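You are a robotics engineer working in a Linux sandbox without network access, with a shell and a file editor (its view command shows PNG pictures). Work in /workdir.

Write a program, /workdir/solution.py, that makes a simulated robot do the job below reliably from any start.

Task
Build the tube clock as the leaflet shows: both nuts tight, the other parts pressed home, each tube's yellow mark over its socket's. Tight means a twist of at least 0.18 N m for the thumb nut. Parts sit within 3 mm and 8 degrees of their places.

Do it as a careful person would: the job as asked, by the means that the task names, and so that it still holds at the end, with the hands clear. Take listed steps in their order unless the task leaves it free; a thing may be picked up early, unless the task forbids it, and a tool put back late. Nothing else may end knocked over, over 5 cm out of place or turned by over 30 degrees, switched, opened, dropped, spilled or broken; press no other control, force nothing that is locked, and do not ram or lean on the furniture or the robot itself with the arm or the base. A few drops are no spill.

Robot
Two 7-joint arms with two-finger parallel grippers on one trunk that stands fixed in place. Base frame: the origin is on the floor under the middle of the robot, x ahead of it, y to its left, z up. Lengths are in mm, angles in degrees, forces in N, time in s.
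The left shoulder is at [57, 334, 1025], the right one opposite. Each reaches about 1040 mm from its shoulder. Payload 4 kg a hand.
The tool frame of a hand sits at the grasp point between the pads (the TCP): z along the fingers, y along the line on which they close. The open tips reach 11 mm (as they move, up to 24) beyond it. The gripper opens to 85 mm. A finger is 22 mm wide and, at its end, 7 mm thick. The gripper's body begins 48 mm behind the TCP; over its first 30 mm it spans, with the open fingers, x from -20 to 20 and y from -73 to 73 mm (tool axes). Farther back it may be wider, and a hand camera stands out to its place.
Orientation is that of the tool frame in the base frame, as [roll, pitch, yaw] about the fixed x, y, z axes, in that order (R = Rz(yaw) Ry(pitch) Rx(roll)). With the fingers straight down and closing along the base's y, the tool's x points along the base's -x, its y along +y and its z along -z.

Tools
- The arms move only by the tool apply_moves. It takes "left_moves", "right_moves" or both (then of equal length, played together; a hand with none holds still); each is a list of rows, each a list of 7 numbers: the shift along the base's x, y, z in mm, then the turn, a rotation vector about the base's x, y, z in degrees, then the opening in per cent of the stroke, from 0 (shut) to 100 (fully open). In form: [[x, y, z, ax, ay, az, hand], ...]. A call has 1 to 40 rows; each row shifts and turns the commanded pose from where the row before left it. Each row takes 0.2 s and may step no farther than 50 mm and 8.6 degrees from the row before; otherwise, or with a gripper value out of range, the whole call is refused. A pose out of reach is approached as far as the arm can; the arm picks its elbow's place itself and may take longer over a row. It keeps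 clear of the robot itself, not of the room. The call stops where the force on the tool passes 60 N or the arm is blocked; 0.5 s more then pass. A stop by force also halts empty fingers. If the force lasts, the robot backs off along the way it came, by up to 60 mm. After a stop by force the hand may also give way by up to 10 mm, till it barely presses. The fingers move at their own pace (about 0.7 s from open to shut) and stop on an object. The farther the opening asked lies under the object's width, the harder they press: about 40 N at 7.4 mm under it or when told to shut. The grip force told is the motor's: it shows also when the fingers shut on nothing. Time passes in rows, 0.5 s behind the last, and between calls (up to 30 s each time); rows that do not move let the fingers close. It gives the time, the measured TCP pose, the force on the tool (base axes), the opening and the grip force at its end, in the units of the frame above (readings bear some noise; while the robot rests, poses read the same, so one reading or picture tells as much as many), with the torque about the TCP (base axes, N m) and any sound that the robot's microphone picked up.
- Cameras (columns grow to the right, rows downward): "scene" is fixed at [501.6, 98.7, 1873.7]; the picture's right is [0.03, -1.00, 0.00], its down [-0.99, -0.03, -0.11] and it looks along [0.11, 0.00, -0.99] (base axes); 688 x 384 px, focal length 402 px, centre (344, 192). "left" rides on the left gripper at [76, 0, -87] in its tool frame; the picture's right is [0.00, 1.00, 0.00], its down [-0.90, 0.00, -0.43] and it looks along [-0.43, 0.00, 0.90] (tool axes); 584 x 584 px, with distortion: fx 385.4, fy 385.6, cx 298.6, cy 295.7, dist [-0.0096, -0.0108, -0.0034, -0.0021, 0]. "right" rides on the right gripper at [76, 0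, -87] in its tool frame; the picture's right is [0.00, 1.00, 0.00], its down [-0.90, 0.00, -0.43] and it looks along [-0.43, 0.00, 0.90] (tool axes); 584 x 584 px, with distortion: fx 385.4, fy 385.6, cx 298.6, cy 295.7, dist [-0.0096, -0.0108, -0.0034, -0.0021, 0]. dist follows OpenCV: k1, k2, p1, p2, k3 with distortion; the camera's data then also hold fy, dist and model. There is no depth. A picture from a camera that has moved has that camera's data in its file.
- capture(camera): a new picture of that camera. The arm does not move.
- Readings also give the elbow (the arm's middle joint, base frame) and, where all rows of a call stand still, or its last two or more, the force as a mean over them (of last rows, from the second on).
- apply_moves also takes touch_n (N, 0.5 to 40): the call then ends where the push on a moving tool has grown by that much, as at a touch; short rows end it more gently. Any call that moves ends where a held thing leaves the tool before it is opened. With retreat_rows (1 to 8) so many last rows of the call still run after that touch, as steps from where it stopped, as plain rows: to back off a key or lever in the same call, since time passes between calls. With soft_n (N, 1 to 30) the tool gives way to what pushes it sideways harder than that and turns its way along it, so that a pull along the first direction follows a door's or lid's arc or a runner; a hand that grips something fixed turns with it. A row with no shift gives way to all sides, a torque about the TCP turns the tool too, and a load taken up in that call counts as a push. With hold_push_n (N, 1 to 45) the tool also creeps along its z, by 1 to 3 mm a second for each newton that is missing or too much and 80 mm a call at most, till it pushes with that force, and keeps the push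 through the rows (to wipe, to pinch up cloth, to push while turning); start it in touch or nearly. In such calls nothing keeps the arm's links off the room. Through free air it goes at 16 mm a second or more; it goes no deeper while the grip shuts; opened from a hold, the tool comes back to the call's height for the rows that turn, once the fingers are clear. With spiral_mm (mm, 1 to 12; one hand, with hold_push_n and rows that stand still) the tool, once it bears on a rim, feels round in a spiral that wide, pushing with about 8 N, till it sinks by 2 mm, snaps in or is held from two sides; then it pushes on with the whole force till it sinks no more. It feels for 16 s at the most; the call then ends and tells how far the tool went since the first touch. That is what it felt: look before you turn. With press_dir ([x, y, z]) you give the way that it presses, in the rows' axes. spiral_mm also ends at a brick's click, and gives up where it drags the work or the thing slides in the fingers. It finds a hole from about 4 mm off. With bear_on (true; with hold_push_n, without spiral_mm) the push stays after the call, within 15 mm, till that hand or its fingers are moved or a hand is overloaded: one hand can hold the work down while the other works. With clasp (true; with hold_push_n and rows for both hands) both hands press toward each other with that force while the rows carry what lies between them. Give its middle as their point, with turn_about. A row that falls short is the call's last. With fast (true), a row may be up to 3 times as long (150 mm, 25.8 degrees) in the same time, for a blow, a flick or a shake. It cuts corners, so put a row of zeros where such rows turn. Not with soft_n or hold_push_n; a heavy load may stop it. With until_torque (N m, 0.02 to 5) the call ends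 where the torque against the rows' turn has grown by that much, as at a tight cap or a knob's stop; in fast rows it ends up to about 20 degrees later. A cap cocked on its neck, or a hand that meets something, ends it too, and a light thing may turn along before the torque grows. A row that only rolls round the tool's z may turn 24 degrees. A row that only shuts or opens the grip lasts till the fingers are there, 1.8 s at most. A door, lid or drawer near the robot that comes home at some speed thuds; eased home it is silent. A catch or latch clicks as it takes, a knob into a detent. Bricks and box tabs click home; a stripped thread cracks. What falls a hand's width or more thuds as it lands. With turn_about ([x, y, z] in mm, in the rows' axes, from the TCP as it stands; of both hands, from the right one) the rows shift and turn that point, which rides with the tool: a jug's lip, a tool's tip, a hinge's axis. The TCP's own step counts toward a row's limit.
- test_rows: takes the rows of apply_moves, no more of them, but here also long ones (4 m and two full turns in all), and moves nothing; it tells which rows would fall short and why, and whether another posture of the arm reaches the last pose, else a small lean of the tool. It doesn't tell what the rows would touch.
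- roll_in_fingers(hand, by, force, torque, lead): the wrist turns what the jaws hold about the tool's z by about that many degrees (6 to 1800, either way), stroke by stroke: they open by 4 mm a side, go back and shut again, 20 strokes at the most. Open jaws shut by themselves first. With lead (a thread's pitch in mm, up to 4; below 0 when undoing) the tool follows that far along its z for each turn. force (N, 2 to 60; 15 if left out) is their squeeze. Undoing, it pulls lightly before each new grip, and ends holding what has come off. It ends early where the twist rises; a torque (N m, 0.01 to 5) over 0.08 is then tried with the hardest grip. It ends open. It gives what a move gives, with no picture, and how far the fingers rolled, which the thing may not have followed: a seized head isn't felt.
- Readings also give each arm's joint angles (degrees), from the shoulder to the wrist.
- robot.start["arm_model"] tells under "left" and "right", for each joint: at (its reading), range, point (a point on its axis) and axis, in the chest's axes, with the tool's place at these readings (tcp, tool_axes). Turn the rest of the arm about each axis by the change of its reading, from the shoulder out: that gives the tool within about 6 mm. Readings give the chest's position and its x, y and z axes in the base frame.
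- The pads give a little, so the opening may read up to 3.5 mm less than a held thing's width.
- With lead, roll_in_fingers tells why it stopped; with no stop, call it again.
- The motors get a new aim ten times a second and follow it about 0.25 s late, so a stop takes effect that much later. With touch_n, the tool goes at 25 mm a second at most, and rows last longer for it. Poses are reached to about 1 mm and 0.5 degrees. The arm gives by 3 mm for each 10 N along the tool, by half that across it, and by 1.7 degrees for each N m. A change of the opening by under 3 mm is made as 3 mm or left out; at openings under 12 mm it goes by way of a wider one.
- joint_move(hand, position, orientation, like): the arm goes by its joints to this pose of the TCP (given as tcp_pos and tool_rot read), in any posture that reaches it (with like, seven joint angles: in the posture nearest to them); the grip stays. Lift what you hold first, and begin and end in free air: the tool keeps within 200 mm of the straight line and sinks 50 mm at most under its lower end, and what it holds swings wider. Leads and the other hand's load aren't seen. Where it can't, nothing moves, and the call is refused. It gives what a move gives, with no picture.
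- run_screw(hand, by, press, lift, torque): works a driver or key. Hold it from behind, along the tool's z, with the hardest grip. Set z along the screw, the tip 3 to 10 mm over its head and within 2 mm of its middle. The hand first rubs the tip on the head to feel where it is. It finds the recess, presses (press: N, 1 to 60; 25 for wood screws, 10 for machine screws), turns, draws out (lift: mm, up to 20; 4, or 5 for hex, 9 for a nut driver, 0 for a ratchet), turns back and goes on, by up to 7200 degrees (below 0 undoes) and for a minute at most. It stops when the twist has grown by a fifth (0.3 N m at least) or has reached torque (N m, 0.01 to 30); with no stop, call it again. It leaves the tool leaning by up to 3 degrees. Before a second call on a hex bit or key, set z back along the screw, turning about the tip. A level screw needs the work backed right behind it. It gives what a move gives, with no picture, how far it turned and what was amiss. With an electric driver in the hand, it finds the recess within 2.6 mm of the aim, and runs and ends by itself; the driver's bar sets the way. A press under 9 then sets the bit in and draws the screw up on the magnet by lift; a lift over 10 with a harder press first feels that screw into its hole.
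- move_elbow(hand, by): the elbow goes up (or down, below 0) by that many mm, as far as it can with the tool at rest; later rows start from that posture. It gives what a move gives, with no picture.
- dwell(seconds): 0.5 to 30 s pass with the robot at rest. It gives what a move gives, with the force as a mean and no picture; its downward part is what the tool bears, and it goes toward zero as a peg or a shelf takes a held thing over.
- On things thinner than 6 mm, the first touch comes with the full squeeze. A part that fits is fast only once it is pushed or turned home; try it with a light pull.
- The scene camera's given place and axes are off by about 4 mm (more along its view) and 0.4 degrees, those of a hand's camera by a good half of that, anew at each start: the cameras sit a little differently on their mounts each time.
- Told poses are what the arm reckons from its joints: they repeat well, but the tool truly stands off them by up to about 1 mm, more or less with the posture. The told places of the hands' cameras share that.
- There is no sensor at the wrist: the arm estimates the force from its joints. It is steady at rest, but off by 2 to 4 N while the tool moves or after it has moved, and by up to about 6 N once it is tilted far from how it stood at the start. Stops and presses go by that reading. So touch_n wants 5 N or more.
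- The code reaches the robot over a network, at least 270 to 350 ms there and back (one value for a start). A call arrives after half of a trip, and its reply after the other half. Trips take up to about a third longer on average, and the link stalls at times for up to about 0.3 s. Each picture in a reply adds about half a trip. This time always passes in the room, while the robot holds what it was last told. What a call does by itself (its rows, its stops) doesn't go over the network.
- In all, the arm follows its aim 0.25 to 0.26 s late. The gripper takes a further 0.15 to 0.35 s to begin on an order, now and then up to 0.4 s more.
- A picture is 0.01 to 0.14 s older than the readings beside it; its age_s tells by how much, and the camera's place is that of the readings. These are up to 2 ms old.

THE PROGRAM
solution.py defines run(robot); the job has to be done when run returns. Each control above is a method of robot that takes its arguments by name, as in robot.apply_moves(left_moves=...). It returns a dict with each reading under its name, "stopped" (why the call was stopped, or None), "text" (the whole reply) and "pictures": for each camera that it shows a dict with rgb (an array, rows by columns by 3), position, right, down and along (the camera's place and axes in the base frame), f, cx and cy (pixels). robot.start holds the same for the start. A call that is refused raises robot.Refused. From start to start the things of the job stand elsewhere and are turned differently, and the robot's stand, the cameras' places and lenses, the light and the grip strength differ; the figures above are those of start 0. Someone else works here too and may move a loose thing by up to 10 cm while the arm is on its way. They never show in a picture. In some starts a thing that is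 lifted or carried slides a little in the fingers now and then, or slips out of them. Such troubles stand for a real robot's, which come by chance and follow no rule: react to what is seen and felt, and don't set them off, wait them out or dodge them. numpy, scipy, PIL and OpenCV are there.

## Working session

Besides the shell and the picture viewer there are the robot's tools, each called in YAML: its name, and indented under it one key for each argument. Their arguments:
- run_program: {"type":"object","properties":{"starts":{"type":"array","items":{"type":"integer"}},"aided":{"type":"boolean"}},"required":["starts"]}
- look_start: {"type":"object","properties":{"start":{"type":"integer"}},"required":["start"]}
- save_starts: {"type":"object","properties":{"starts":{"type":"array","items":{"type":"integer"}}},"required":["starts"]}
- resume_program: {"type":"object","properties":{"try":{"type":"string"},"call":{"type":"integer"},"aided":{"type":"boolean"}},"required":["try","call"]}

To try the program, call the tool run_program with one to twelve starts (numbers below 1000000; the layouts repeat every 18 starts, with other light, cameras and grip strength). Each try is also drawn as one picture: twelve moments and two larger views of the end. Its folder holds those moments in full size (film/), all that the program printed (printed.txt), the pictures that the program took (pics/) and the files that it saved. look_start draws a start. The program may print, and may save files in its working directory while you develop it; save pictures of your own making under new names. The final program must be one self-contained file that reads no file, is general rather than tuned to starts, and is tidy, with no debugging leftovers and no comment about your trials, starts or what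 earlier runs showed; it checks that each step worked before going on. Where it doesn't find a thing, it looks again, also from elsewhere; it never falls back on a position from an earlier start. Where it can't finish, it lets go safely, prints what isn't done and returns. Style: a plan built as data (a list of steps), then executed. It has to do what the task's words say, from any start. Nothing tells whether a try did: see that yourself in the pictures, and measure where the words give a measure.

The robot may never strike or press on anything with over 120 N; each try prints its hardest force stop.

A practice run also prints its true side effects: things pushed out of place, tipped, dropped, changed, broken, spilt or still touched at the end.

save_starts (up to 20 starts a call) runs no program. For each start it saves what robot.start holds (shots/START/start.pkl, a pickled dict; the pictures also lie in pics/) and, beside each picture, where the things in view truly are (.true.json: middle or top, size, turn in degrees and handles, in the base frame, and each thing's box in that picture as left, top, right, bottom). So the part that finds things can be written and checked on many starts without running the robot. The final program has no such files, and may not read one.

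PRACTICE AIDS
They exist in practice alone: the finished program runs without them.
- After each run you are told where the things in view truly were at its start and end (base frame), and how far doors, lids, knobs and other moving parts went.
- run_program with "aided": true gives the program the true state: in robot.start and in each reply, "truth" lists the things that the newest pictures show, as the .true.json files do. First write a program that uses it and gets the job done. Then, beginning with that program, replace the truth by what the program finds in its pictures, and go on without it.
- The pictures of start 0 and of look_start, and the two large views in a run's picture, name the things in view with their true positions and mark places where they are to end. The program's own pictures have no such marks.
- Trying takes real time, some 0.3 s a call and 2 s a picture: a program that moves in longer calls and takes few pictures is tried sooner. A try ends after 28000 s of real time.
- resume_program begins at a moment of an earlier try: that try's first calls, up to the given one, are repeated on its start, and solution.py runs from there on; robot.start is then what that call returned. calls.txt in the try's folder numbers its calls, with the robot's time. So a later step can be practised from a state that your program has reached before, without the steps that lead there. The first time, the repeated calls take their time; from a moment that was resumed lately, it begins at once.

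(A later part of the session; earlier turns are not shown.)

```bash
cd /workdir; cat dev/src/0_head.py dev/src/a_geo.py dev/src/b_shapes.py dev/src/c_view.py dev/src/f_arm.py
```

```text
import collections
import copy
import functools
import itertools

import cv2
import numpy as np
from scipy import ndimage
from scipy.spatial import ConvexHull
from scipy.spatial.transform import Rotation

# ---------------------------------------------------------------- poses

UP = np.array([0.0, 0.0, 1.0])


def unit(v):
    v = np.asarray(v, float)
    return v / (np.linalg.norm(v, axis=-1, keepdims=True) + 1e-12)


def frame(R=None, p=(0, 0, 0)):
    T = np.eye(4)
    if R is not None:
        T[:3, :3] = R
    T[:3, 3] = p
    return T


def shift(x=0.0, y=0.0, z=0.0):
    return frame(None, (x, y, z))


def turn(axis, degrees):
    if isinstance(axis, str):
        axis = np.eye(3)["xyz".index(axis)]
    return frame(cv2.Rodrigues(unit(axis) * np.radians(degrees))[0])


def inv(T):
    return frame(T[:3, :3].T, -T[:3, :3].T @ T[:3, 3])


def put(T, points):
    return np.asarray(points, float) @ T[:3, :3].T + T[:3, 3]


def rotvec(R):
    return Rotation.from_matrix(R[:3, :3]).as_rotvec(degrees=True)


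def nudged(T, step):
    """T shifted by step[:3] (mm) and turned about its own origin by step[3:] (degrees)."""
    R = cv2.Rodrigues(np.radians(np.asarray(step[3:], float)))[0]
    return frame(R @ T[:3, :3], T[:3, 3] + step[:3])


def gap(A, B):
    """The step that takes pose A to pose B."""
    return np.r_[B[:3, 3] - A[:3, 3], rotvec(B[:3, :3] @ A[:3, :3].T)]


def small(step, mm, degrees):
    return np.linalg.norm(step[:3]) < mm and np.linalg.norm(step[3:]) < degrees


def angle(a, b):
    return float(np.degrees(np.arccos(np.clip(unit(a) @ unit(b), -1, 1))))


def heading(T):
    return float(np.degrees(np.arctan2(T[1, 0], T[0, 0])))


def axes_zy(z, y):
    """The rotation whose z axis is z and whose y axis lies nearest to y."""
    z = unit(z)
    x = unit(np.cross(y, z))
    return np.array([x, np.cross(z, x), z]).T


def lattice(*axes):
    return np.array(list(itertools.product(*axes)), float)
# ---------------------------------------------------------------- shapes

SEE_THROUGH = ("clear", "smoke")


class Solid:
    """A convex piece of a part, with its colour; 'edges' tells whether its outline is crisp."""

    def __init__(self, points, colour, edges=True):
        points = np.asarray(points, float)
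        hull = ConvexHull(points)
        self.colour, self.points = colour, points[hull.vertices]
        self.planes = hull.equations[np.unique(hull.equations.round(4) + 0.0, axis=0, return_index=True)[1]]
        self.triangles, self.facing = points[hull.simplices], hull.equations[:, :3]
        self.centre = (self.points.min(0) + self.points.max(0)) / 2
        self.radius = np.linalg.norm(self.points - self.centre, axis=1).max()
        self.edges = [np.r_[points[np.delete(corners, k)].ravel(), self.facing[i], self.facing[j]]
                      for i, corners in enumerate(hull.simplices) for k, j in enumerate(hull.neighbors[i])
                      if edges and i < j and self.facing[i] @ self.facing[j] < 0.9995]

    def moved(self, T, edges):
        return Solid(put(T, self.points), self.colour, edges and bool(self.edges))

    def entry(self, origins, directions):
        """For each ray, the multiple of its direction at which it enters the solid (inf if never)."""
        height = origins @ self.planes[:, :3].T + self.planes[:, 3]
        rate = directions @ self.planes[:, :3].T
        t = -height / np.where(np.abs(rate) < 1e-9, 1e-9, rate)
        enter = np.where(rate <= -1e-9, t, -np.inf).max(1)
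        leave = np.where(rate > -1e-9, t, np.inf).min(1)
        return np.where((enter < leave) & (leave > 0), enter, np.inf)

    def distance(self, points):
        return (points @ self.planes[:, :3].T + self.planes[:, 3]).max(1)


def box(x, y, z, colour, edges=True):
    """Each of x, y and z is a (from, to) pair, or a half width about zero."""
    spans = [(-s, s) if np.isscalar(s) else s for s in (x, y, z)]
    return Solid(list(itertools.product(*spans)), colour, edges)


def lathe(profile, colour, at=(0, 0), sides=24, edges=True, phase=0.0):
    """A round piece about an upright axis; profile is a list of (radius, z)."""
    a = np.radians(phase) + np.arange(sides) * 2 * np.pi / sides
    rings = [np.c_[at[0] + r * np.cos(a), at[1] + r * np.sin(a), np.full(sides, z)] for r, z in profile]
    return Solid(np.vstack(rings), colour, edges)


class Shape:
    """A rigid thing made of solids, in its own frame."""

    def __init__(self, solids):
        self.solids = solids
        self.opaque = [s for s in solids if s.colour not in SEE_THROUGH]
        self.corners = np.vstack([s.points for s in solids])
        self.hull = self.corners[np.unique((lattice(*[(-1, -0.4, 0.4, 1)] * 3) @ self.corners.T).argmax(1))]
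        self.centre = (self.corners.min(0) + self.corners.max(0)) / 2
        self.radius = np.linalg.norm(self.corners - self.centre, axis=1).max()
        self.edges = np.array([e for s in solids for e in s.edges]).reshape(-1, 4, 3)

    def blocks(self, points, eye):
        """Which of the points this shape hides from the eye."""
        rays = eye - points
        reach = np.linalg.norm(rays, axis=1)
        rays = rays / reach[:, None]
        origins, hidden = points + 0.15 * rays, np.zeros(len(points), bool)
        for solid in self.opaque:
            near = np.flatnonzero(~hidden & (np.linalg.norm(np.cross(solid.centre - origins, rays), axis=1)
                                             < solid.radius))
            if len(near):
                hidden[near] = solid.entry(origins[near], rays[near]) < reach[near]
        return hidden

    def outline(self, eye, spacing):
        """Points on the solids' outlines as far as they show from the eye, and the outlines' directions."""
        a, b, n0, n1 = self.edges.transpose(1, 0, 2)
        sight = unit(eye - (a + b) / 2)
        shown = (n0 * sight).sum(1) * (n1 * sight).sum(1) < 0
        a, b = a[shown], b[shown]
        ends = np.cumsum(np.linalg.norm(b - a, axis=1))
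        marks = np.arange(spacing / 2, ends[-1], spacing)
        k = np.searchsorted(ends, marks)
        along = unit(b - a)[k]
        points = b[k] - along * (ends[k] - marks)[:, None]
        seen = ~self.blocks(points + 0.03 * unit(n0 + n1)[shown][k], eye)
        return points[seen], along[seen]


def hidden(points, eye, screens):
    """Which of the points are hidden from the eye by any of these shapes at their poses."""
    return np.any([np.zeros(len(points), bool), *(shape.blocks(put(inv(T), points), put(inv(T), eye)) for shape, T in screens)], 0)

# ---------------------------------------------------------------- pictures

class View:
    """A picture with its distortion taken out, and the pose of its camera."""

    def __init__(self, picture, pose=None):
        self.K = np.array([[picture["f"], 0, picture["cx"]],
                           [0, picture.get("fy", picture["f"]), picture["cy"]], [0, 0, 1.0]])
        self.rgb = np.ascontiguousarray(picture["rgb"])
        self.size = self.rgb.shape[1::-1]
        if picture.get("dist") is not None:
            maps = cv2.initUndistortRectifyMap(self.K, np.array(picture["dist"], float), None, self.K,
                                               self.size, cv2.CV_32FC1)
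            self.rgb = cv2.remap(self.rgb, *maps, cv2.INTER_CUBIC, borderMode=cv2.BORDER_REPLICATE)
        u, _, vt = np.linalg.svd(np.array([picture["right"], picture["down"], picture["along"]]).T)
        self.told = frame(u @ vt, picture["position"])
        self.T = self.told if pose is None else pose
        self.free = np.ones(self.rgb.shape[:2], bool)
        self.smooth = cv2.GaussianBlur(self.rgb.astype(np.float32), (0, 0), 0.6)

    @property
    def eye(self):
        return self.T[:3, 3]

    def pixel(self, points, T=None):
        T = self.T if T is None else T
        q = (np.asarray(points, float) - T[:3, 3]) @ T[:3, :3]
        return q[..., :2] / np.maximum(q[..., 2:], 1.0) * np.diag(self.K)[:2] + self.K[:2, 2]

    def rays(self, pixels):
        q = (np.asarray(pixels, float) - self.K[:2, 2]) / np.diag(self.K)[:2]
        return unit(np.concatenate([q, np.ones(q.shape[:-1] + (1,))], -1) @ self.T[:3, :3].T)

    def on_level(self, pixels, z):
        d = self.rays(pixels)
        return self.eye + d * ((z - self.eye[2]) / np.minimum(d[..., 2:], -1e-3))

    def covered(self, shape, T):
        """The pixels that this shape takes up."""
        mask = np.zeros(self.size[::-1], np.uint8)
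        for solid in shape.solids:
            points = put(T, solid.points)
            if ((points - self.eye) @ self.T[:3, 2]).min() > 3:
                cv2.fillConvexPoly(mask, cv2.convexHull(np.rint(self.pixel(points)).astype(np.int32)), 1)
        return mask > 0

    def screen(self, shape, T, point):
        """Leaves out the pixels of those small solids of the shape that stand in front of the point."""
        sight = unit((point - self.eye) * (1, 1, 0))
        front = [solid for solid in shape.solids if solid.radius < 90 and (put(T, solid.centre) - point) @ sight < -6]
        if front:
            self.free &= ~self.covered(Shape(front), T)
            self.bins[~self.free] = -1

    def shows(self, pixels, margin=3):
        u, v = np.rint(pixels[..., 0]).astype(int), np.rint(pixels[..., 1]).astype(int)
        inside = (u >= margin) & (v >= margin) & (u < self.size[0] - margin) & (v < self.size[1] - margin)
        return inside & self.free[np.clip(v, 0, self.size[1] - 1), np.clip(u, 0, self.size[0] - 1)]


def sample(image, pixels):
    """The image's values at a two-dimensional array of pixels."""
    return cv2.remap(image, pixels.astype(np.float32), None, cv2.INTER_LINEAR, borderMode=cv2.BORDER_REPLICATE)


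def edge_matches(view, points, along, reach):
    """Near each projected edge point, the picture's own edge: its pixel, the normal and a weight."""
    uv = view.pixel(points)
    tangent = view.pixel(points + 0.5 * along) - uv
    keep = view.shows(uv, reach + 2) & (np.linalg.norm(tangent, axis=1) > 0.1)
    points, uv, tangent = points[keep], uv[keep], unit(tangent[keep])
    if not len(uv):
        return points, uv, uv, np.zeros(0)
    normal = tangent[:, ::-1] * [1, -1]
    steps = np.arange(-reach - 1, reach + 1.01, 0.5)
    across = uv[:, None] + steps[:, None] * normal[:, None]
    profile = sum(sample(view.smooth, across + s * tangent[:, None]) for s in (-1.2, 0, 1.2)) / 3
    slope = np.linalg.norm(profile[:, 2:] - profile[:, :-2], axis=2)
    inner, steps = slope[:, 1:-1], steps[2:-2]
    peak = (inner >= slope[:, :-2]) & (inner > slope[:, 2:])
    merit = peak * np.sqrt(inner) * np.exp(-0.5 * (steps / (0.7 * reach)) ** 2)
    k, n = merit.argmax(1), np.arange(len(uv))
    a, b, c = slope[n, k], slope[n, k + 1], slope[n, k + 2]
    offset = steps[k] + 0.25 * np.clip((a - c) / np.minimum(a - 2 * b + c, -1e-6), -2, 2)
    weight = np.clip((b - 4) / 16, 0, 1) * peak[n, k]
    return points, uv + offset[:, None] * normal, normal, weight

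# ---------------------------------------------------------------- the arms

UPPER_ARM, FOREARM, WRIST_TO_TCP, SWIVEL = 420.8, 314.3, 309.5, 35.0
ROW_MM, ROW_DEGREES, ROWS_A_CALL = 45.0, 8.0, 40


class Trouble(Exception):
    """A step didn't go as it should."""


def signed_angle(a, b, axis):
    return np.degrees(np.arctan2((np.cross(a, b) * axis).sum(-1), (a * b).sum(-1)))


def between(A, B, step=ROW_MM, winding=0):
    """Poses from A (left out) to B: the tool's z swings the short way, and its roll makes so many more turns."""
    axis = np.cross(A[:3, 2], B[:3, 2])
    axis = axis if np.linalg.norm(axis) > 1e-6 else A[:3, 0]
    swing = angle(A[:3, 2], B[:3, 2])
    roll = signed_angle((turn(axis, swing) @ A)[:3, 0], B[:3, 0], B[:3, 2]) + 360 * winding
    way = B[:3, 3] - A[:3, 3]
    n = int(np.ceil(max(1, np.linalg.norm(way) / step, np.hypot(swing, roll) / ROW_DEGREES)))
    return [frame((turn(axis, s * swing) @ A @ turn("z", s * roll))[:3, :3], A[:3, 3] + s * way)
            for s in np.arange(1, n + 1) / n]


class Arm:
    """One arm with its gripper and camera. Its poses are in the frame that both arms share."""

    def __init__(self, robot, name):
        self.robot, self.name, self.side = robot, name, 1 if name == "left" else -1
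        model = robot.start["arm_model"][name]
        self.shoulder = np.array(robot.start["chest position"]) + [*model["point"][0][:2], 0]
        self.limits = np.array(model["range"])
        self.mount, self.cast, self.opening, self.partner = MOUNT, np.ones(3), STROKE, None
        self.part, self.grasp, self.held, self.flaw, self.snapped = None, None, 0.0, 0.0, False
        self.read(robot.start)
        self.pose = self.measured

    def read(self, reply):
        def value(key):
            return np.array(reply[f"{self.name}_{key}"], float)
        self.measured = frame(Rotation.from_euler("xyz", value("tool_rot"), degrees=True).as_matrix(), value("tcp_pos"))
        self.width, self.joints = float(value("width")), value("joint angles")
        self.stopped, self.text = reply["stopped"], reply["text"]
        self.snapped |= any("snap" in line for line in self.text.splitlines() if line.startswith("heard"))

    def call(self, control, **arguments):
        try:
            reply = getattr(self.robot, control)(**arguments)
        except self.robot.Refused as refusal:
            raise Trouble(f"the {self.name} arm refused a move: {refusal}") from refusal
        self.read(reply)
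        self.partner.read(reply)

    def elbow_circle(self, poses):
        """The wrist's place, the middle and radius of the elbow's circle, and the circle's up and out."""
        wrist = poses[..., :3, 3] - WRIST_TO_TCP * poses[..., :3, 2]
        span = np.linalg.norm(wrist - self.shoulder, axis=-1, keepdims=True)
        ahead = (wrist - self.shoulder) / span
        foot = (UPPER_ARM ** 2 - FOREARM ** 2 + span ** 2) / (2 * span)
        up = unit(UP - ahead[..., 2:] * ahead)
        radius = np.sqrt(np.maximum(UPPER_ARM ** 2 - foot ** 2, 1))
        return wrist, self.shoulder + foot * ahead, radius, up, self.side * np.cross(up, ahead)

    def posture(self, poses, swivel=SWIVEL):
        """The joint angles for these poses, and the reach (mm) that is left."""
        wrist, middle, radius, up, out = self.elbow_circle(poses)
        elbow = middle + radius * (np.cos(np.radians(swivel)) * up + np.sin(np.radians(swivel)) * out)
        links = [UP, unit(elbow - self.shoulder), unit(wrist - elbow), poses[..., :3, 2]]
        hinges = [np.array([0, 1.0, 0])] + [unit(np.cross(a, b)) for a, b in zip(links, links[1:])]
        hinges.append(-poses[..., :3, 1])
        joints = []
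        for k, link in enumerate(links):
            joints.append(signed_angle(hinges[k], hinges[k + 1], link) * (self.side if k else -self.side))
            if k < 3:
                joints.append(signed_angle(link, links[k + 1], hinges[k + 1]))
        return np.stack(joints, -1), UPPER_ARM + FOREARM - np.linalg.norm(wrist - self.shoulder, axis=-1)

    def strain(self, poses, caution=1):
        """How awkward these poses are for the arm: 0 at ease, inf if out of reach."""
        joints, spare = self.posture(poses)
        room = np.minimum(joints - self.limits[:, 0], self.limits[:, 1] - joints)
        least = np.minimum(np.minimum(room[..., :6].min(-1), joints[..., 5] - 8), spare)
        strain = np.maximum(1 - least / (30 * caution), 0) + 2 * np.maximum(1 - room[..., 6] / (30 * caution), 0)
        return np.where(least < 7, np.inf, strain)

    def within_reach(self, T):
        """The pose, drawn towards the shoulder if it lies too far out."""
        way = self.shoulder - put(T, (0, 0, -WRIST_TO_TCP))
        return shift(*unit(way) * max(np.linalg.norm(way) + 7 - UPPER_ARM - FOREARM, 0)) @ T

    def wound(self, A, B, step=ROW_MM):
        """The poses from A to B, rolling the way that keeps the last joint off its stops."""
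        def worst(poses):
            rolls = np.unwrap(self.posture(np.array([A, *poses]))[0][:, 6], period=360)
            return np.abs(rolls - 360 * np.round((rolls[0] - self.joints[6]) / 360))[-1]
        return min((between(A, B, step, winding) for winding in (0, -1, 1)), key=worst)

    def rows(self, poses):
        return [[*map(float, gap(A, B)), self.opening / STROKE * 100] for A, B in zip([self.pose, *poses], poses)]

    def follow(self, poses, **options):
        """Moves through the poses; tells whether the tool got to the last one."""
        for first in range(0, len(poses), ROWS_A_CALL):
            some = poses[first:first + ROWS_A_CALL]
            self.call("apply_moves", **{self.name + "_moves": self.rows(some)}, **options)
            miss = gap(self.measured, some[-1])
            arrived = not self.stopped and "out of reach" not in self.text and small(miss, 15, 10)
            self.pose = some[-1] if arrived and small(miss, 1.6, 1.2) else self.measured
            if not arrived:
                return False
        return True

    def go(self, goal, step=ROW_MM, **options):
        return self.follow(between(self.pose, goal, step), **options)

    def stay(self, rows=1, **options):
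        self.follow([self.pose] * rows, **options)
        if options:
            self.pose = self.measured

    def grip(self, opening):
        self.opening = float(np.clip(opening, 0, STROKE))
        self.stay()

    def command(self, control, **arguments):
        self.call(control, hand=self.name, **arguments)
        self.pose = self.measured

    def picture(self):
        return self.robot.capture(camera=self.name)["pictures"][self.name]

    def calibrate(self, pictures):
        """Finds the camera's seat on the hand and its colour cast from pictures of the bench."""
        self.mount = find_mount(pictures, self.width)
        slacks = (0.7, 0.17, 0.2), (0.5, 0.1, 0.12), (0.35, 0.08, 0.1)
        self.cast = np.median([colour_gain(self.view(picture).bench, np.ones(3), slacks) for picture in pictures], 0)

    def view(self, picture):
        view = View(picture)
        view.tool = view.told @ inv(MOUNT)
        view.T = view.tool @ self.mount
        view.free = ~view.covered(hand_shape(self.width), view.tool)
        floor = view.on_level(lattice(*[np.arange(4, n, 8) for n in view.size[::-1]])[:, ::-1], MAT_Z)
        bench = view.free[4::8, 4::8].ravel() & (np.abs(floor[:, :2] - (750, 0)) < (280, 650)).all(1)
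        view.bench = view.smooth[4::8, 4::8].reshape(-1, 3)[bench]
        view.colours = colour_bins(view.smooth * colour_gain(view.bench, self.cast))
        view.colours[[0, -1]] = view.colours[:, [0, -1]] = -1
        view.bins = np.where(view.free, view.colours, -1)
        return view

    def look(self):
        view = self.view(self.picture())
        self.pose = view.tool
        return view
```

```bash
cd /workdir; cat dev/exp.py dev/lib.py dev/test_route.py dev/src/i_world.py
```

```text
exec(open('/workdir/dev/lib.py').read())
import traceback,builtins,shutil
LOG=open('log.txt','a')
def log(*a): builtins.print(*a,file=LOG,flush=True)
def print(*a): log('  #',*a)
def down(yaw=0,tilt=0): return downward(yaw,tilt)
class Spy:
    """logs every call"""
    def __init__(s,robot,n=0): s.robot=robot; s.start=robot.start; s.Refused=robot.Refused; s.n=n; s.truth=robot.start.get('truth'); s.last=robot.start; s.mute=False
    def __getattr__(s,name):
        def f(**k):
            s.n+=1
            try: r=getattr(s.robot,name)(**k)
            except s.Refused as e: log(s.n,name,'REFUSED',e); raise
            if name=='capture':
                s.truth=r.get('truth'); h=k['camera']; s.shot=s.n
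                pickle.dump({'pic':r['pictures'][h],'hand':h,'truth':s.truth,'w':s.last.get(h+'_width')},open('c%03d.pkl'%s.n,'wb')); return r
            if name=='test_rows': log(s.n,'test',r['text'][:300]); return r
            s.last=r; h=k.get('hand') or ('left' if 'left_moves' in k else 'right')
            o={a:b for a,b in k.items() if not a.endswith('_moves') and a not in('hand','like','orientation','position')}
            log(s.n,name[:5],h[0],*(['%s=%s'%(a,np.round(b,2).tolist()) for a,b in o.items()]),r[h+'_tcp_pos'],'F',r[h+'_contact_force'],*(['M',r[h+'_torque']] if o else []),'w',r[h+'_width'],round(r[h+'_gripper_force']),'J',np.round(r[h+'_joint angles']).astype(int).tolist()[2:],'t',round(r['t']))
            for l in r['text'].split('\n'):
                if l and not l.startswith(('left_','right_','t:','chest','right joints','left joints')): log('    >',l.replace("; the commanded pose now lies on the row's line, as far along as the tool got",'').replace('the force on the tool changed by as much as was asked','TOUCH')[:260])
            return r
        return f
def save(name,v,items,**k):
    try: cv2.imwrite(name+'.png',overlay(v,items,**k))
    except Exception as e: log('nosave',e)
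def wrap(cls,name):
    def deco(g):
        f=getattr(cls,name); setattr(cls,name,lambda self,*a,**k: g(f,self,*a,**k))
    return deco
SPY=[None]
def note(*a):
    with open('notes.pk','ab') as f: pickle.dump((SPY[0].shot,*a),f)
def truth_of(kind,T):
    c=middle(kind,T); ts=[t for t in SPY[0].truth or [] if kind in t['name']]
    if not ts: return ''
    t=min(ts,key=lambda t:np.linalg.norm(t['centre']-c)); return 'err %s tilt %s/%.0f'%((c-t['centre']).round(1),t['tilt'],angle(T[:3,2],UP))
@wrap(Job,'see_grasp')
def _(f,job,arm,view,*a,**k):
    g=arm.grasp; r=f(job,arm,view,*a,**k); T=view.tool@arm.grasp; note('grasp',arm.part.kind,g,arm.grasp,a)
    log('  grasp',SPY[0].shot,gap(g,arm.grasp).round(1),np.round(r,2),truth_of(arm.part.kind,T)); save('o%03dg'%SPY[0].shot,view,[(arm.part.shape,T)],size=380,pad=30); return r
@wrap(Job,'see_base')
def _(f,job,arm,view,*a,**k):
    g=job.world.base.pose; r=f(job,arm,view,*a,**k); B=job.world.base.pose
    log('  base',SPY[0].shot,gap(g,B)[[0,1,2,5]].round(1),np.round(r,2),B[:3,3].round(1),[t['centre'][:2] for t in SPY[0].truth or [] if 'base' in t['name']]); note('base',B); save('o%03db'%SPY[0].shot,view,[(SHAPES['base'],B)],box=(0,0,584,584),s=1.2); return r
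@wrap(World,'locate')
def _(f,w,thing,views,radius):
    g=thing.pose; t=time.time(); T,s=f(w,thing,views,radius); note('locate',thing.kind,g,T,s,radius,len(views))
    log('  locate',SPY[0].shot,thing.kind,radius,gap(g,T).round(1),round(s,2),truth_of(thing.kind,T),'%.0fs'%(time.time()-t)); save('o%03dl'%SPY[0].shot,views[-1],[(thing.shape,T)],size=380,pad=30); return T,s
@wrap(Route,'pick')
def _(f,r,*a,**k):
    t=time.time(); p=f(r,*a,**k); log('  pick',round(p.cost,1),*([p.arm.name,'tilt %.0f'%tilt(p.tool),'w',r.holds.widths[p.hold],'gape',p.gape,'flaw %.1f'%r.holds.flaws[p.hold]] if p.arm else []),'%.0fs'%(time.time()-t)); return p
@wrap(Route,'next_move')
def _(f,r,*a,**k):
    m=f(r,*a,**k); log('  move',m[0]); return m
def dump(job,tag):
    w=job.world
    st=dict(arms=[{k:(v if k!='part' else v and (v.kind,v.pose)) for k,v in a.__dict__.items() if k!='robot'} for a in job.arms],
            world={k:v for k,v in w.__dict__.items() if k not in('bench','loose','seated','base')},base=w.base.pose,bench=w.bench.__dict__|{'mat':w.bench.mat.points},
            loose=[(t.kind,t.pose,t.sureness) for t in w.loose],seated={s.name:v for s,v in w.seated.items()},n=SPY[0].n,t=SPY[0].last['t'],start=SPY[0].start)
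    pickle.dump(st,open('s%03d.pk'%SPY[0].n,'wb')); log('== state',SPY[0].n,tag)
    d='/workdir/states'; os.makedirs(d,exist_ok=True); shutil.copy('s%03d.pk'%SPY[0].n,d+'/%s.pk'%key(SPY[0].last))
def key(r): return '%.1f_%.0f_%.0f'%(r['t'],r['left_tcp_pos'][0]*10,r['right_tcp_pos'][0]*10)
def restore(st,robot):
    job=Job.__new__(Job); job.robot=robot; job.arms=[]; w=job.world=World(); w.__dict__.update(st['world'])
    for d in st['arms']:
        a=Arm.__new__(Arm); a.snapped=False; a.__dict__.update(d); a.robot=robot; a.part=a.part and Thing(*a.part); job.arms.append(a)
    w.bench=Bench.__new__(Bench); w.bench.__dict__.update(st['bench']); w.bench.mat=Solid(st['bench']['mat'],'mat')
    w.loose=[Thing(*t) for t in st['loose']]; w.seated={s:st['seated'][s.name] for s in PLAN if s.name in st['seated']}; w.base=Thing('base',st.get('base',w.base)); w.rebuild()
    return job
def begin(robot):
    if robot.start['t']==0:
        SPY[0]=Spy(robot); pickle.dump(robot.start,open('start.pkl','wb')); job=Job(SPY[0]); job.survey(); return job
    me=np.array(key(robot.start).split('_'),float); f=min(glob.glob('/workdir/states/*.pk'),key=lambda f:(np.abs(np.array(os.path.basename(f)[:-3].split('_'),float)-me)@(1,.3,.3),-os.path.getmtime(f))); log('resume',f,me)
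    st=pickle.load(open(f,'rb')); SPY[0]=Spy(robot,st['n']); return restore(st,SPY[0])

def drive(robot,plan=None):
    t0=time.time(); job=begin(robot); done='?'
    try:
        for step in plan or PLAN:
            if step in job.world.seated: continue
            dump(job,step.name); done=step.name; job.carry_out(step)
        done='ALL'
        for arm in job.arms: job.park(arm)
    except Exception as e: log(traceback.format_exc()); done+=' FAILED '+repr(e)[:150]
    log('== end',done,'real %.0f'%(time.time()-t0)); builtins.print(done,'real %.0f'%(time.time()-t0))
import glob,pickle,sys,os,json,time
for _f in sorted(glob.glob('/workdir/dev/src/*.py')): exec(compile(open(_f).read(),_f,'exec'))
np.set_printoptions(suppress=True,precision=2,linewidth=170)
SHAPES['base']=BASE; LOOKS['base']=Looks(BASE)
def loadviews(R):
    cams=pickle.load(open(R+'/cams.pk','rb')); V={}
    for n,T in cams.items():
        v=View(pickle.load(open(f'{R}/{n}.pkl','rb'))['pic'],T)
        v.free[340:,:180]=0; v.free[340:,410:]=0; v.free[530:]=0
        V[n]=v
    return V
def ortho(v,T,xr,yr,z,s=5,grid=10):
    X,Y=np.meshgrid(np.arange(xr[0],xr[1],1/s),np.arange(yr[1],yr[0],-1/s))
    im=cv2.remap(v.rgb,v.pixel(put(T,np.dstack([X,Y,X*0+z]))).astype(np.float32),None,cv2.INTER_CUBIC)[:,:,::-1].copy()
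    im=(255*(im/255.)**0.7).astype(np.uint8)
    for x in range(int(np.ceil(xr[0]/grid))*grid,xr[1],grid):
        for y in range(int(np.ceil(yr[0]/grid))*grid,yr[1],grid):
            cv2.drawMarker(im,(int((x-xr[0])*s),int((yr[1]-y)*s)),(255,0,255),0,5)
        cv2.putText(im,str(x),(int((x-xr[0])*s)-8,12),0,0.4,(0,255,255))
    for y in range(int(np.ceil(yr[0]/grid))*grid,yr[1],grid): cv2.putText(im,str(y),(0,int((yr[1]-y)*s)+4),0,0.4,(0,255,255))
    return im
def overlay(v,items,s=3,pad=12,box=None,gamma=0.7,sp=0.8,size=None):
    P=[]
    for sh,T in items:
        p,_=sh.outline(put(inv(T),v.eye),sp); P.append(v.pixel(put(T,p)))
    P=np.vstack(P)
    if box is None:
        lo=np.clip(P.min(0)-pad,0,560).astype(int); hi=np.clip(P.max(0)+pad,24,584).astype(int)
        if size: 
            c=(lo+hi)//2; h=max(hi-lo)//2; lo=c-h; hi=c+h; s=size/(2*h)
    else: lo,hi=np.array(box[:2]),np.array(box[2:])
    M=np.array([[s,0,-lo[0]*s],[0,s,-lo[1]*s]],float)
    im=cv2.warpAffine(v.rgb,M,tuple(np.rint((hi-lo)*s).astype(int)),flags=cv2.INTER_CUBIC)[:,:,::-1]
    im=(255*(im/255.)**gamma).astype(np.uint8)
    for q in (P-lo)*s: 
        x,y=int(round(q[0])),int(round(q[1]))
        if 0<=x<im.shape[1] and 0<=y<im.shape[0]: im[y,x]=(255,0,255)
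    return im[::-1,::-1].copy()
def tile(ims,cols,name='/workdir/pics/a.png'):
    H=max(i.shape[0] for i in ims);W=max(i.shape[1] for i in ims);n=(len(ims)+cols-1)//cols
    M=np.zeros((n*H,min(cols,len(ims))*W,3),np.uint8)
    for k,i in enumerate(ims): M[k//cols*H:k//cols*H+i.shape[0],k%cols*W:k%cols*W+i.shape[1]]=i
    cv2.imwrite(name,M)
from scipy.spatial import cKDTree
def anchor(sh,pts):
    """each outline point as a mix of two corners"""
    a,b=sh.edges[:,0],sh.edges[:,1]; d=b-a; L=(d*d).sum(1)
    t=np.clip(np.einsum('nek,ek->ne',pts[:,None]-a,d)/L,0,1)
    e=np.linalg.norm(a+t[...,None]*d-pts[:,None],axis=2).argmin(1)
    # corner indices within the owning solid
    own=np.concatenate([[k]*len(s.edges) for k,s in enumerate(sh.solids)]).astype(int); off=np.r_[0,np.cumsum([len(s.points) for s in sh.solids])]
    ia=np.array([off[own[k]]+np.linalg.norm(sh.solids[own[k]].points-a[k],axis=1).argmin() for k in e],int)
    ib=np.array([off[own[k]]+np.linalg.norm(sh.solids[own[k]].points-b[k],axis=1).argmin() for k in e],int)
    return ia,ib,t[np.arange(len(pts)),e][:,None]
def paramfit(build,par,free,obs,poses,pose_sig,view_sig=(.3,.3,.3,.05,.05,.05),reaches=(6,4,3,2,2,2),sp=1.5,verbose=True):
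    """obs: list of (view, pose index). poses: list of 4x4. pose_sig: 6 sigmas (step prior)"""
    par=dict(par); poses=list(poses); nf=len(free); dv=np.zeros((len(obs),6)); T0=[v.T.copy() for v,_ in obs]; P0=list(poses)
    for reach in reaches:
        sh=build(par); D=[(build({**par,k:par[k]+0.01}).corners-sh.corners)/0.01 for k in free]
        N=nf+6*len(poses)+6*len(obs); H=np.zeros((N,N)); g=np.zeros(N); rs=[]
        for n,(v,pi) in enumerate(obs):
            T=poses[pi]; p,al=sh.outline(put(inv(T),v.eye),sp)
            W,uv,nr,w=edge_matches(v,put(T,p),al@T[:3,:3].T,reach)
            if len(W)<5: continue
            ia,ib,t=anchor(sh,put(inv(T),W)); u0=v.pixel(W)
            G=np.stack([((v.pixel(W+0.01*e)-u0)*nr).sum(1)/0.01 for e in np.eye(3)],1)
            r=((uv-u0)*nr).sum(1); w=w/(1+(r/(0.25*reach))**2)**2/0.5**2/4; rs.append(r[w>0.1])
            J=np.zeros((len(W),N))
            for k,d in enumerate(D): J[:,k]=(G*((d[ia]*(1-t)+d[ib]*t)@T[:3,:3].T)).sum(1)
            o=nf+6*pi; J[:,o:o+3]=G; J[:,o+3:o+6]=np.radians(np.cross(W-T[:3,3],G))
            o=nf+6*len(poses)+6*n; J[:,o:o+3]=-G; J[:,o+3:o+6]=-np.radians(np.cross(W-v.eye,G))
            H+=J.T@(J*w[:,None]); g+=J.T@(w*r)
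        sig=np.r_[np.full(nf,2.),np.tile(pose_sig,len(poses)),np.tile(view_sig,len(obs))]
        x0=np.r_[np.zeros(nf),np.concatenate([gap(a,b) for a,b in zip(P0,poses)]),dv.ravel()]
        C=np.linalg.inv(H+np.diag(sig**-2.)); x=C@(g-x0/sig**2)
        for k,name in enumerate(free): par[name]+=x[k]
        poses=[nudged(T,x[nf+6*i:nf+6*i+6]) for i,T in enumerate(poses)]
        dv+=x[nf+6*len(poses):].reshape(-1,6)
        for (v,_),T,d in zip(obs,T0,dv): v.T=nudged(T,d)
    if verbose:
        print('med',np.median(np.abs(np.concatenate(rs))).round(3),' '.join('%s=%.2f(%.2f)'%(k,par[k],np.sqrt(C[i,i])) for i,k in enumerate(free)))
        for a,b in zip(P0,poses): print('  pose moved',gap(a,b))
    return par,poses
def loadrun(R):
    V={}
    for pre in 'LR':
        fs=sorted(glob.glob(f'{R}/{pre}[0-9]*.pkl')); pics=[pickle.load(open(f,'rb'))['pic'] for f in fs]
        if not fs: continue
        X,met=find_mount(pics,85.1); print(pre,gap(MOUNT,X),round(met,2))
        for f,p in zip(fs,pics):
            v=View(p); v.T=v.told@inv(MOUNT)@X; v.free[340:,:190]=0; v.free[340:,410:]=0; v.free[530:]=0; V[f[-7:-4]]=v
    return V
class Stub:
    def __init__(s,start): s.start=start
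def survey_run(n):
    R=glob.glob(f'/workdir/runs/0[01][019]_start{n}')[0]
    rb=Stub(pickle.load(open(R+'/start.pkl','rb'))); arms={h:Arm(rb,h) for h in ('left','right')}
    P=[pickle.load(open(f,'rb')) for f in sorted(glob.glob(R+'/c*.pkl'))]
    S,C=[],[]
    for h,a in arms.items():
        ps=[p for p in P if p['hand']==h]; k=8 if h=='left' else 6
        f=f'{R}/mount_{h}.npy'
        if not os.path.exists(f): np.save(f,find_mount([p['pic'] for p in ps[:k]],85.1))
        a.mount=np.load(f); recast(a,[p['pic'] for p in ps[:k]])
        for i,p in enumerate(ps): (S if i<k else C).append((a,p))
    return arms,S,C,pickle.load(open(R+'/truth.pk','rb'))
def crop(v,c,half=22,size=220,gamma=.7,items=()):
    uv=v.pixel(np.array(c,float)); h=half*v.K[0,0]/np.linalg.norm(np.array(c)-v.eye); s=size/(2*h); lo=uv-h
    im=cv2.warpAffine(v.rgb,np.array([[s,0,-lo[0]*s],[0,s,-lo[1]*s]]),(size,size),flags=cv2.INTER_CUBIC)[:,:,::-1]
    im=(255*(im/255.)**gamma).astype(np.uint8)
    for sh,T in items:
        p,_=sh.outline(put(inv(T),v.eye),1.0)
        for q in np.rint((v.pixel(put(T,p))-lo)*s).astype(int):
            if 0<=q[0]<size and 0<=q[1]<size: im[q[1],q[0]]=(255,0,255)
    return im
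def load_world(n):
    d,base,cl,loose=pickle.load(open(f'/tmp/world{n}.pk','rb')); w=World(); w.bench=Bench.__new__(Bench); w.bench.misled=[]; w.bench.__dict__.update(d); w.bench.mat=Solid(d['mat'],'mat')
    w.base,w.clutter,w.loose=Thing('base',base),cl,[Thing(*t) for t in loose]; return w
def run_views(R,ns=None,state=None):
    """views of a run, with the mounts of its state file"""
    R=glob.glob('/workdir/runs/'+R+('' if R[-1]=='/' else '*'))[0]; st=pickle.load(open(state or sorted(glob.glob(R+'/s[0-9]*.pk'))[0],'rb')); arms={}
    for d in st['arms']:
        a=Arm.__new__(Arm); a.__dict__.update(d); arms[a.name]=a
        if 'cast' not in d: recast(a,[p['pic'] for p in (pickle.load(open(f,'rb')) for f in sorted(glob.glob(R+'/c[0-9]*.pkl'))[:14]) if p['hand']==a.name])
    V={}
    for n in ns or [int(f[-7:-4]) for f in sorted(glob.glob(R+'/c[0-9]*.pkl'))]:
        p=pickle.load(open(R+'/c%03d.pkl'%n,'rb')); a=arms[p['hand']]; a.width=p['w']; V[n]=a.view(p['pic']); V[n].truth=p['truth']; V[n].hand=p['hand']; V[n].width=p['w']
    return V
def notes(R):
    out=[]; R=glob.glob('/workdir/runs/'+R)[0]
    with open(R+'/notes.pk','rb') as f:
        while True:
            try: out.append(pickle.load(f))
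            except EOFError: return out
def label(im,t): cv2.putText(im,str(t),(3,13),0,0.45,(0,255,255)); return im
def recast(a,pics):
    a.cast=np.ones(3); a.width=85.1
    a.cast=np.median([colour_gain(a.view(p).bench,np.ones(3),((0.7,0.17,0.2),(0.5,0.1,0.12),(0.35,0.08,0.1))) for p in pics],0)
exec(open('/workdir/dev/lib.py').read())
for n in map(int,sys.argv[1:]):
    t0=time.time()
    R=glob.glob(f'/workdir/runs/0[01][019]_start{n}')[0]
    rb=Stub(pickle.load(open(R+'/start.pkl','rb'))); arms=[Arm(rb,'left'),Arm(rb,'right')]; arms[0].partner,arms[1].partner=arms[::-1]
    w=load_world(n); s=''; hard=[]; vs=''
    w.base.pose=frame(turn('z',-90)[:3,:3],(min(w.base.pose[0,3],690),w.base.pose[1,3],762))
    for t in w.loose:
        t.pose=w.facing(t.kind,t.pose)
        if t.kind!='rack' and t.kind!='lamp':
            u=put(t.pose,t.shape.hull); f=(u[:,2]-w.rest(t.kind)[w.bench.cells(u)]).min()
            if f<4: t.pose=shift(z=-f)@t.pose
    for st in PLAN:
        r=Route(arms,st.kind,w.seat(st),w.room(step=st))
        c=[(*r.pick(t.pose,w.room(t)),t) for t in w.loose if t.kind==st.kind]
        cost,arm,k,_,gape,t=min(c,key=lambda x:x[0]); s+=' %s'%st.kind[:2]
        if cost>9: hard.append((st.kind,t.pose,cost,w.room(t).maps))
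        w.loose.remove(t)
        if arm is None:
            s+='!!!%s'%middle(t.kind,t.pose)[:2].astype(int); t1=time.time()
            try: a_,A,B=shove(r,t.pose,w.room(t),w.bench); s+='push%s%s(%ds)'%(A[:3,3].round(),(B-A)[:2,3].round(),time.time()-t1)
            except Trouble: s+='NOPUSH'
        else:
          H=r.holds; s+='%.0f:%s%.0f'%(cost,arm.name[0].upper(),tilt(levelled(t.kind,t.pose)@H.tools[k]))
          s+={16:'',10:'g',6:'G'}[gape]+('p' if H.widths[k]<11.1 else 'e' if H.widths[k]==70 else '')
          for _ in range(5):
            m,d=r.next_move(arm,H.tools[k],H.widths[k],H.flaws[k])
            if m=='seat':
                s+='/%.0f'%tilt(H.tools[k]); P=w.seat(st)@shift(z=st.entry+6)@d; tl=P@H.tools[k]; t1=time.time(); arm.partner.joints[6]=20
                V=vantages(arm.partner,st.kind,P,[tl,shift(z=-14)@tl,shift(z=60)@tl],H.widths[k],(w.assembly(),w.base.pose),w.room())
                e=(V[0]@MOUNT)[:3,3]-P[:3,3] if V else None; vs+=' %s%s'%(st.kind[0],'%s%.0f/%.0f/%.0f'%(arm.partner.name[0].upper(),np.degrees(np.arctan2(-e[1],-e[0])),90-angle(e,UP),tilt(V[0])) if V else 'NONE'); break
            if m=='pass':
                M=meeting(arm,t.kind,(H.tools[k],H.tools[d]),(H.widths[k],H.widths[d]),w.room()); arm=arm.partner; k=d; s+='>'+arm.name[0].upper()
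                if M[2,3]>945: s+='^'
            else: s+='_' if d[2,2]>0.9 else '~'; break
        w.seated[st]=np.eye(4); w.rebuild()
        if cost<1.5 or st.kind=='tube' and cost<6.5: s=s[:s.rindex(' '+st.kind[:2])]+' .'
    pickle.dump(hard,open(f'/tmp/hard{n}.pk','wb'))
    print(n-18,round(time.time()-t0),s,'\n     ',vs if os.environ.get('V') else vs.count('NONE'),flush=True)
# ---------------------------------------------------------------- what is known of the bench

class Thing:
    def __init__(self, kind, pose, sureness=1.0):
        self.kind, self.pose, self.sureness = kind, pose, sureness

    @property
    def shape(self):
        return SHAPES[self.kind]


class World:
    """Where the base, the seated parts and the loose things are."""

    def __init__(self):
        self.bench, self.base, self.clutter = None, None, None
        self.loose, self.seated, self.bumps = [], {}, []
        self.rebuild()

    def assembly(self, but=None):
        """The shape of the base with the parts that sit in it, leaving out that of one step."""
        return Shape(BASE.solids + [solid.moved(shift(*step.place) @ spin, step.fit == "press")
                                    for step, spin in self.seated.items() if step != but for solid in SHAPES[step.kind].solids])

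    def rebuild(self):
        SHAPES["base"] = self.assembly()
        LOOKS["base"] = Looks(SHAPES["base"])

    def things(self, but=None):
        return [(thing.shape, thing.pose) for thing in (self.base, *self.loose) if thing is not but]

    def seat(self, step):
        return self.base.pose @ shift(*step.place)

    def room(self, but=None, step=None):
        """The free space, leaving out one loose thing, or what a step's part is to cover."""
        known = self.bench.with_things(self.bench.ground, self.things(but) + self.bumps)
        if step:
            seat = self.seat(step)
            known = np.minimum(known, np.where(self.bench.footprint([(SHAPES[step.kind], seat)], 0), seat[2, 3], np.inf))
        return Room(known, self.clutter)

    def rest(self, kind):
        """The heights that a thing of this kind may lie on."""
        if kind in ("base", "rack", "plate"):
            return self.bench.ground + (PLATE_SUPPORT if kind == "plate" else 0)
        under = [(thing.shape, shift(z=-RACK_HOLES * (kind == "lamp" and thing.kind == "rack")) @ thing.pose)
                 for thing in (self.base, *self.loose) if thing.kind in ("base", "plate", "rack")]
        return ndimage.grey_opening(self.bench.with_things(self.bench.ground, under), 8)

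    def rested(self, kind, T, views):
        """The pose drawn onto the ground, if the thing lies flat on level ground."""
        shape = SHAPES[kind]
        under = self.rest(kind)[self.bench.cells(put(T, shape.centre + 0.7 * (shape.hull - shape.centre)))]
        axis = T[:3, 2] * (1, 1, 0) if kind == "tube" else UP * np.sign(T[2, 2])
        slant = 20 if kind in ROUND else -1 if kind in MODULES and T[2, 2] < 0 else 7
        if np.ptp(under) > 1 or angle(T[:3, 2], axis) > slant or abs(put(T, shape.hull)[:, 2].min() - under[0]) > 4:
            return T
        level = turn(np.cross(T[:3, 2], axis), angle(T[:3, 2], axis))
        flat = shift(*middle(kind, T)) @ level @ shift(*-middle(kind, T)) @ T
        flat[2, 3] += under[0] - put(flat, shape.corners)[:, 2].min()
        spin = np.outer(*[np.r_[0, 0, 0, flat[:3, 2]]] * 2)
        prior = np.linalg.inv(np.diag([9, 9, 0.1, 0.1, 0.1, 16]) + 25 * spin)
        return fit_edges(shape, flat, views, prior, (5, 4, 3, 2, 2), 1.0)[0]

    def take_stock(self, views, wanted):
        """Finds the base and so many loose things of each kind in pictures of the whole bench."""
        bench = self.bench = self.bench or Bench(views)
        near, self.loose = bench.footprint([(Shape([bench.mat]), np.eye(4))], 130) & bench.on_table, []
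        for kind, count in wanted.items():
            occupied, bulky = bench.occupied(views), SHAPES[kind].radius > 50
            where = near & ndimage.binary_dilation(occupied, iterations=3)
            if not bulky:
                deep = ndimage.distance_transform_edt(ndimage.binary_closing(occupied), CELL) > 21
                where = near & (ndimage.distance_transform_edt(~deep, CELL) > 10)
            leads = bench.search(kind, views, where, self.rest(kind), count)[:count] if count else []
            if kind == "base" and not (leads and leads[0][1] > 0.5):
                raise Trouble("the clock's base isn't in view")
            found = [Thing(kind, T, sureness) for T, sureness in leads if sureness > 0.45]
            if kind == "base":
                self.base = found[0]
            else:
                self.loose += found
            for thing in found:
                thing.pose = self.facing(kind, thing.pose)
                explain(views, thing.shape, thing.pose)
                if kind in ("base", "plate") or kind == "knob" and thing.sureness > 0.7:
                    near &= ~bench.footprint([(thing.shape, thing.pose)], 2)
        self.clutter = bench.clutter(views, self.things())

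    def locate(self, thing, views, radius):
        """Looks for a loose thing within the radius of where it was; tells how sure the find is."""
        kind, views = thing.kind, [copy.copy(view) for view in views]
        for view in views:
            view.bins = view.bins.copy()
        for shape, T in self.things(thing):
            explain(views, shape, T)
        T = settle(kind, thing.pose, views, 2.5, 8)
        fits = [(T, merit(kind, T, views) - self.bench.oddness(kind, T, self.rest(kind)) + 0.03)]
        where = self.bench.around(middle(kind, thing.pose), radius)
        fits += self.bench.candidates(kind, views, where, self.rest(kind), 1 if radius < 20 else 6)
        others = [middle(kind, other.pose) for other in self.loose if other.kind == kind and other is not thing]
        fits = [fit for fit in fits if all(np.linalg.norm(middle(kind, fit[0]) - p) > 14 for p in others)] or fits
        T = self.rested(kind, max(fits, key=lambda fit: fit[1])[0], views)
        T = spun(T, views)[0] if kind == "tube" else T
        return self.facing(kind, T), merit(kind, T, views[-1:])

    def facing(self, kind, T):
        """The pose; for the plate, whose ends are alike, the one that is nearer to its pose in the clock."""
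        return T @ turn("z", 180 * (kind == "plate" and T[:3, 0] @ self.base.pose[:3, 0] < 0))
```

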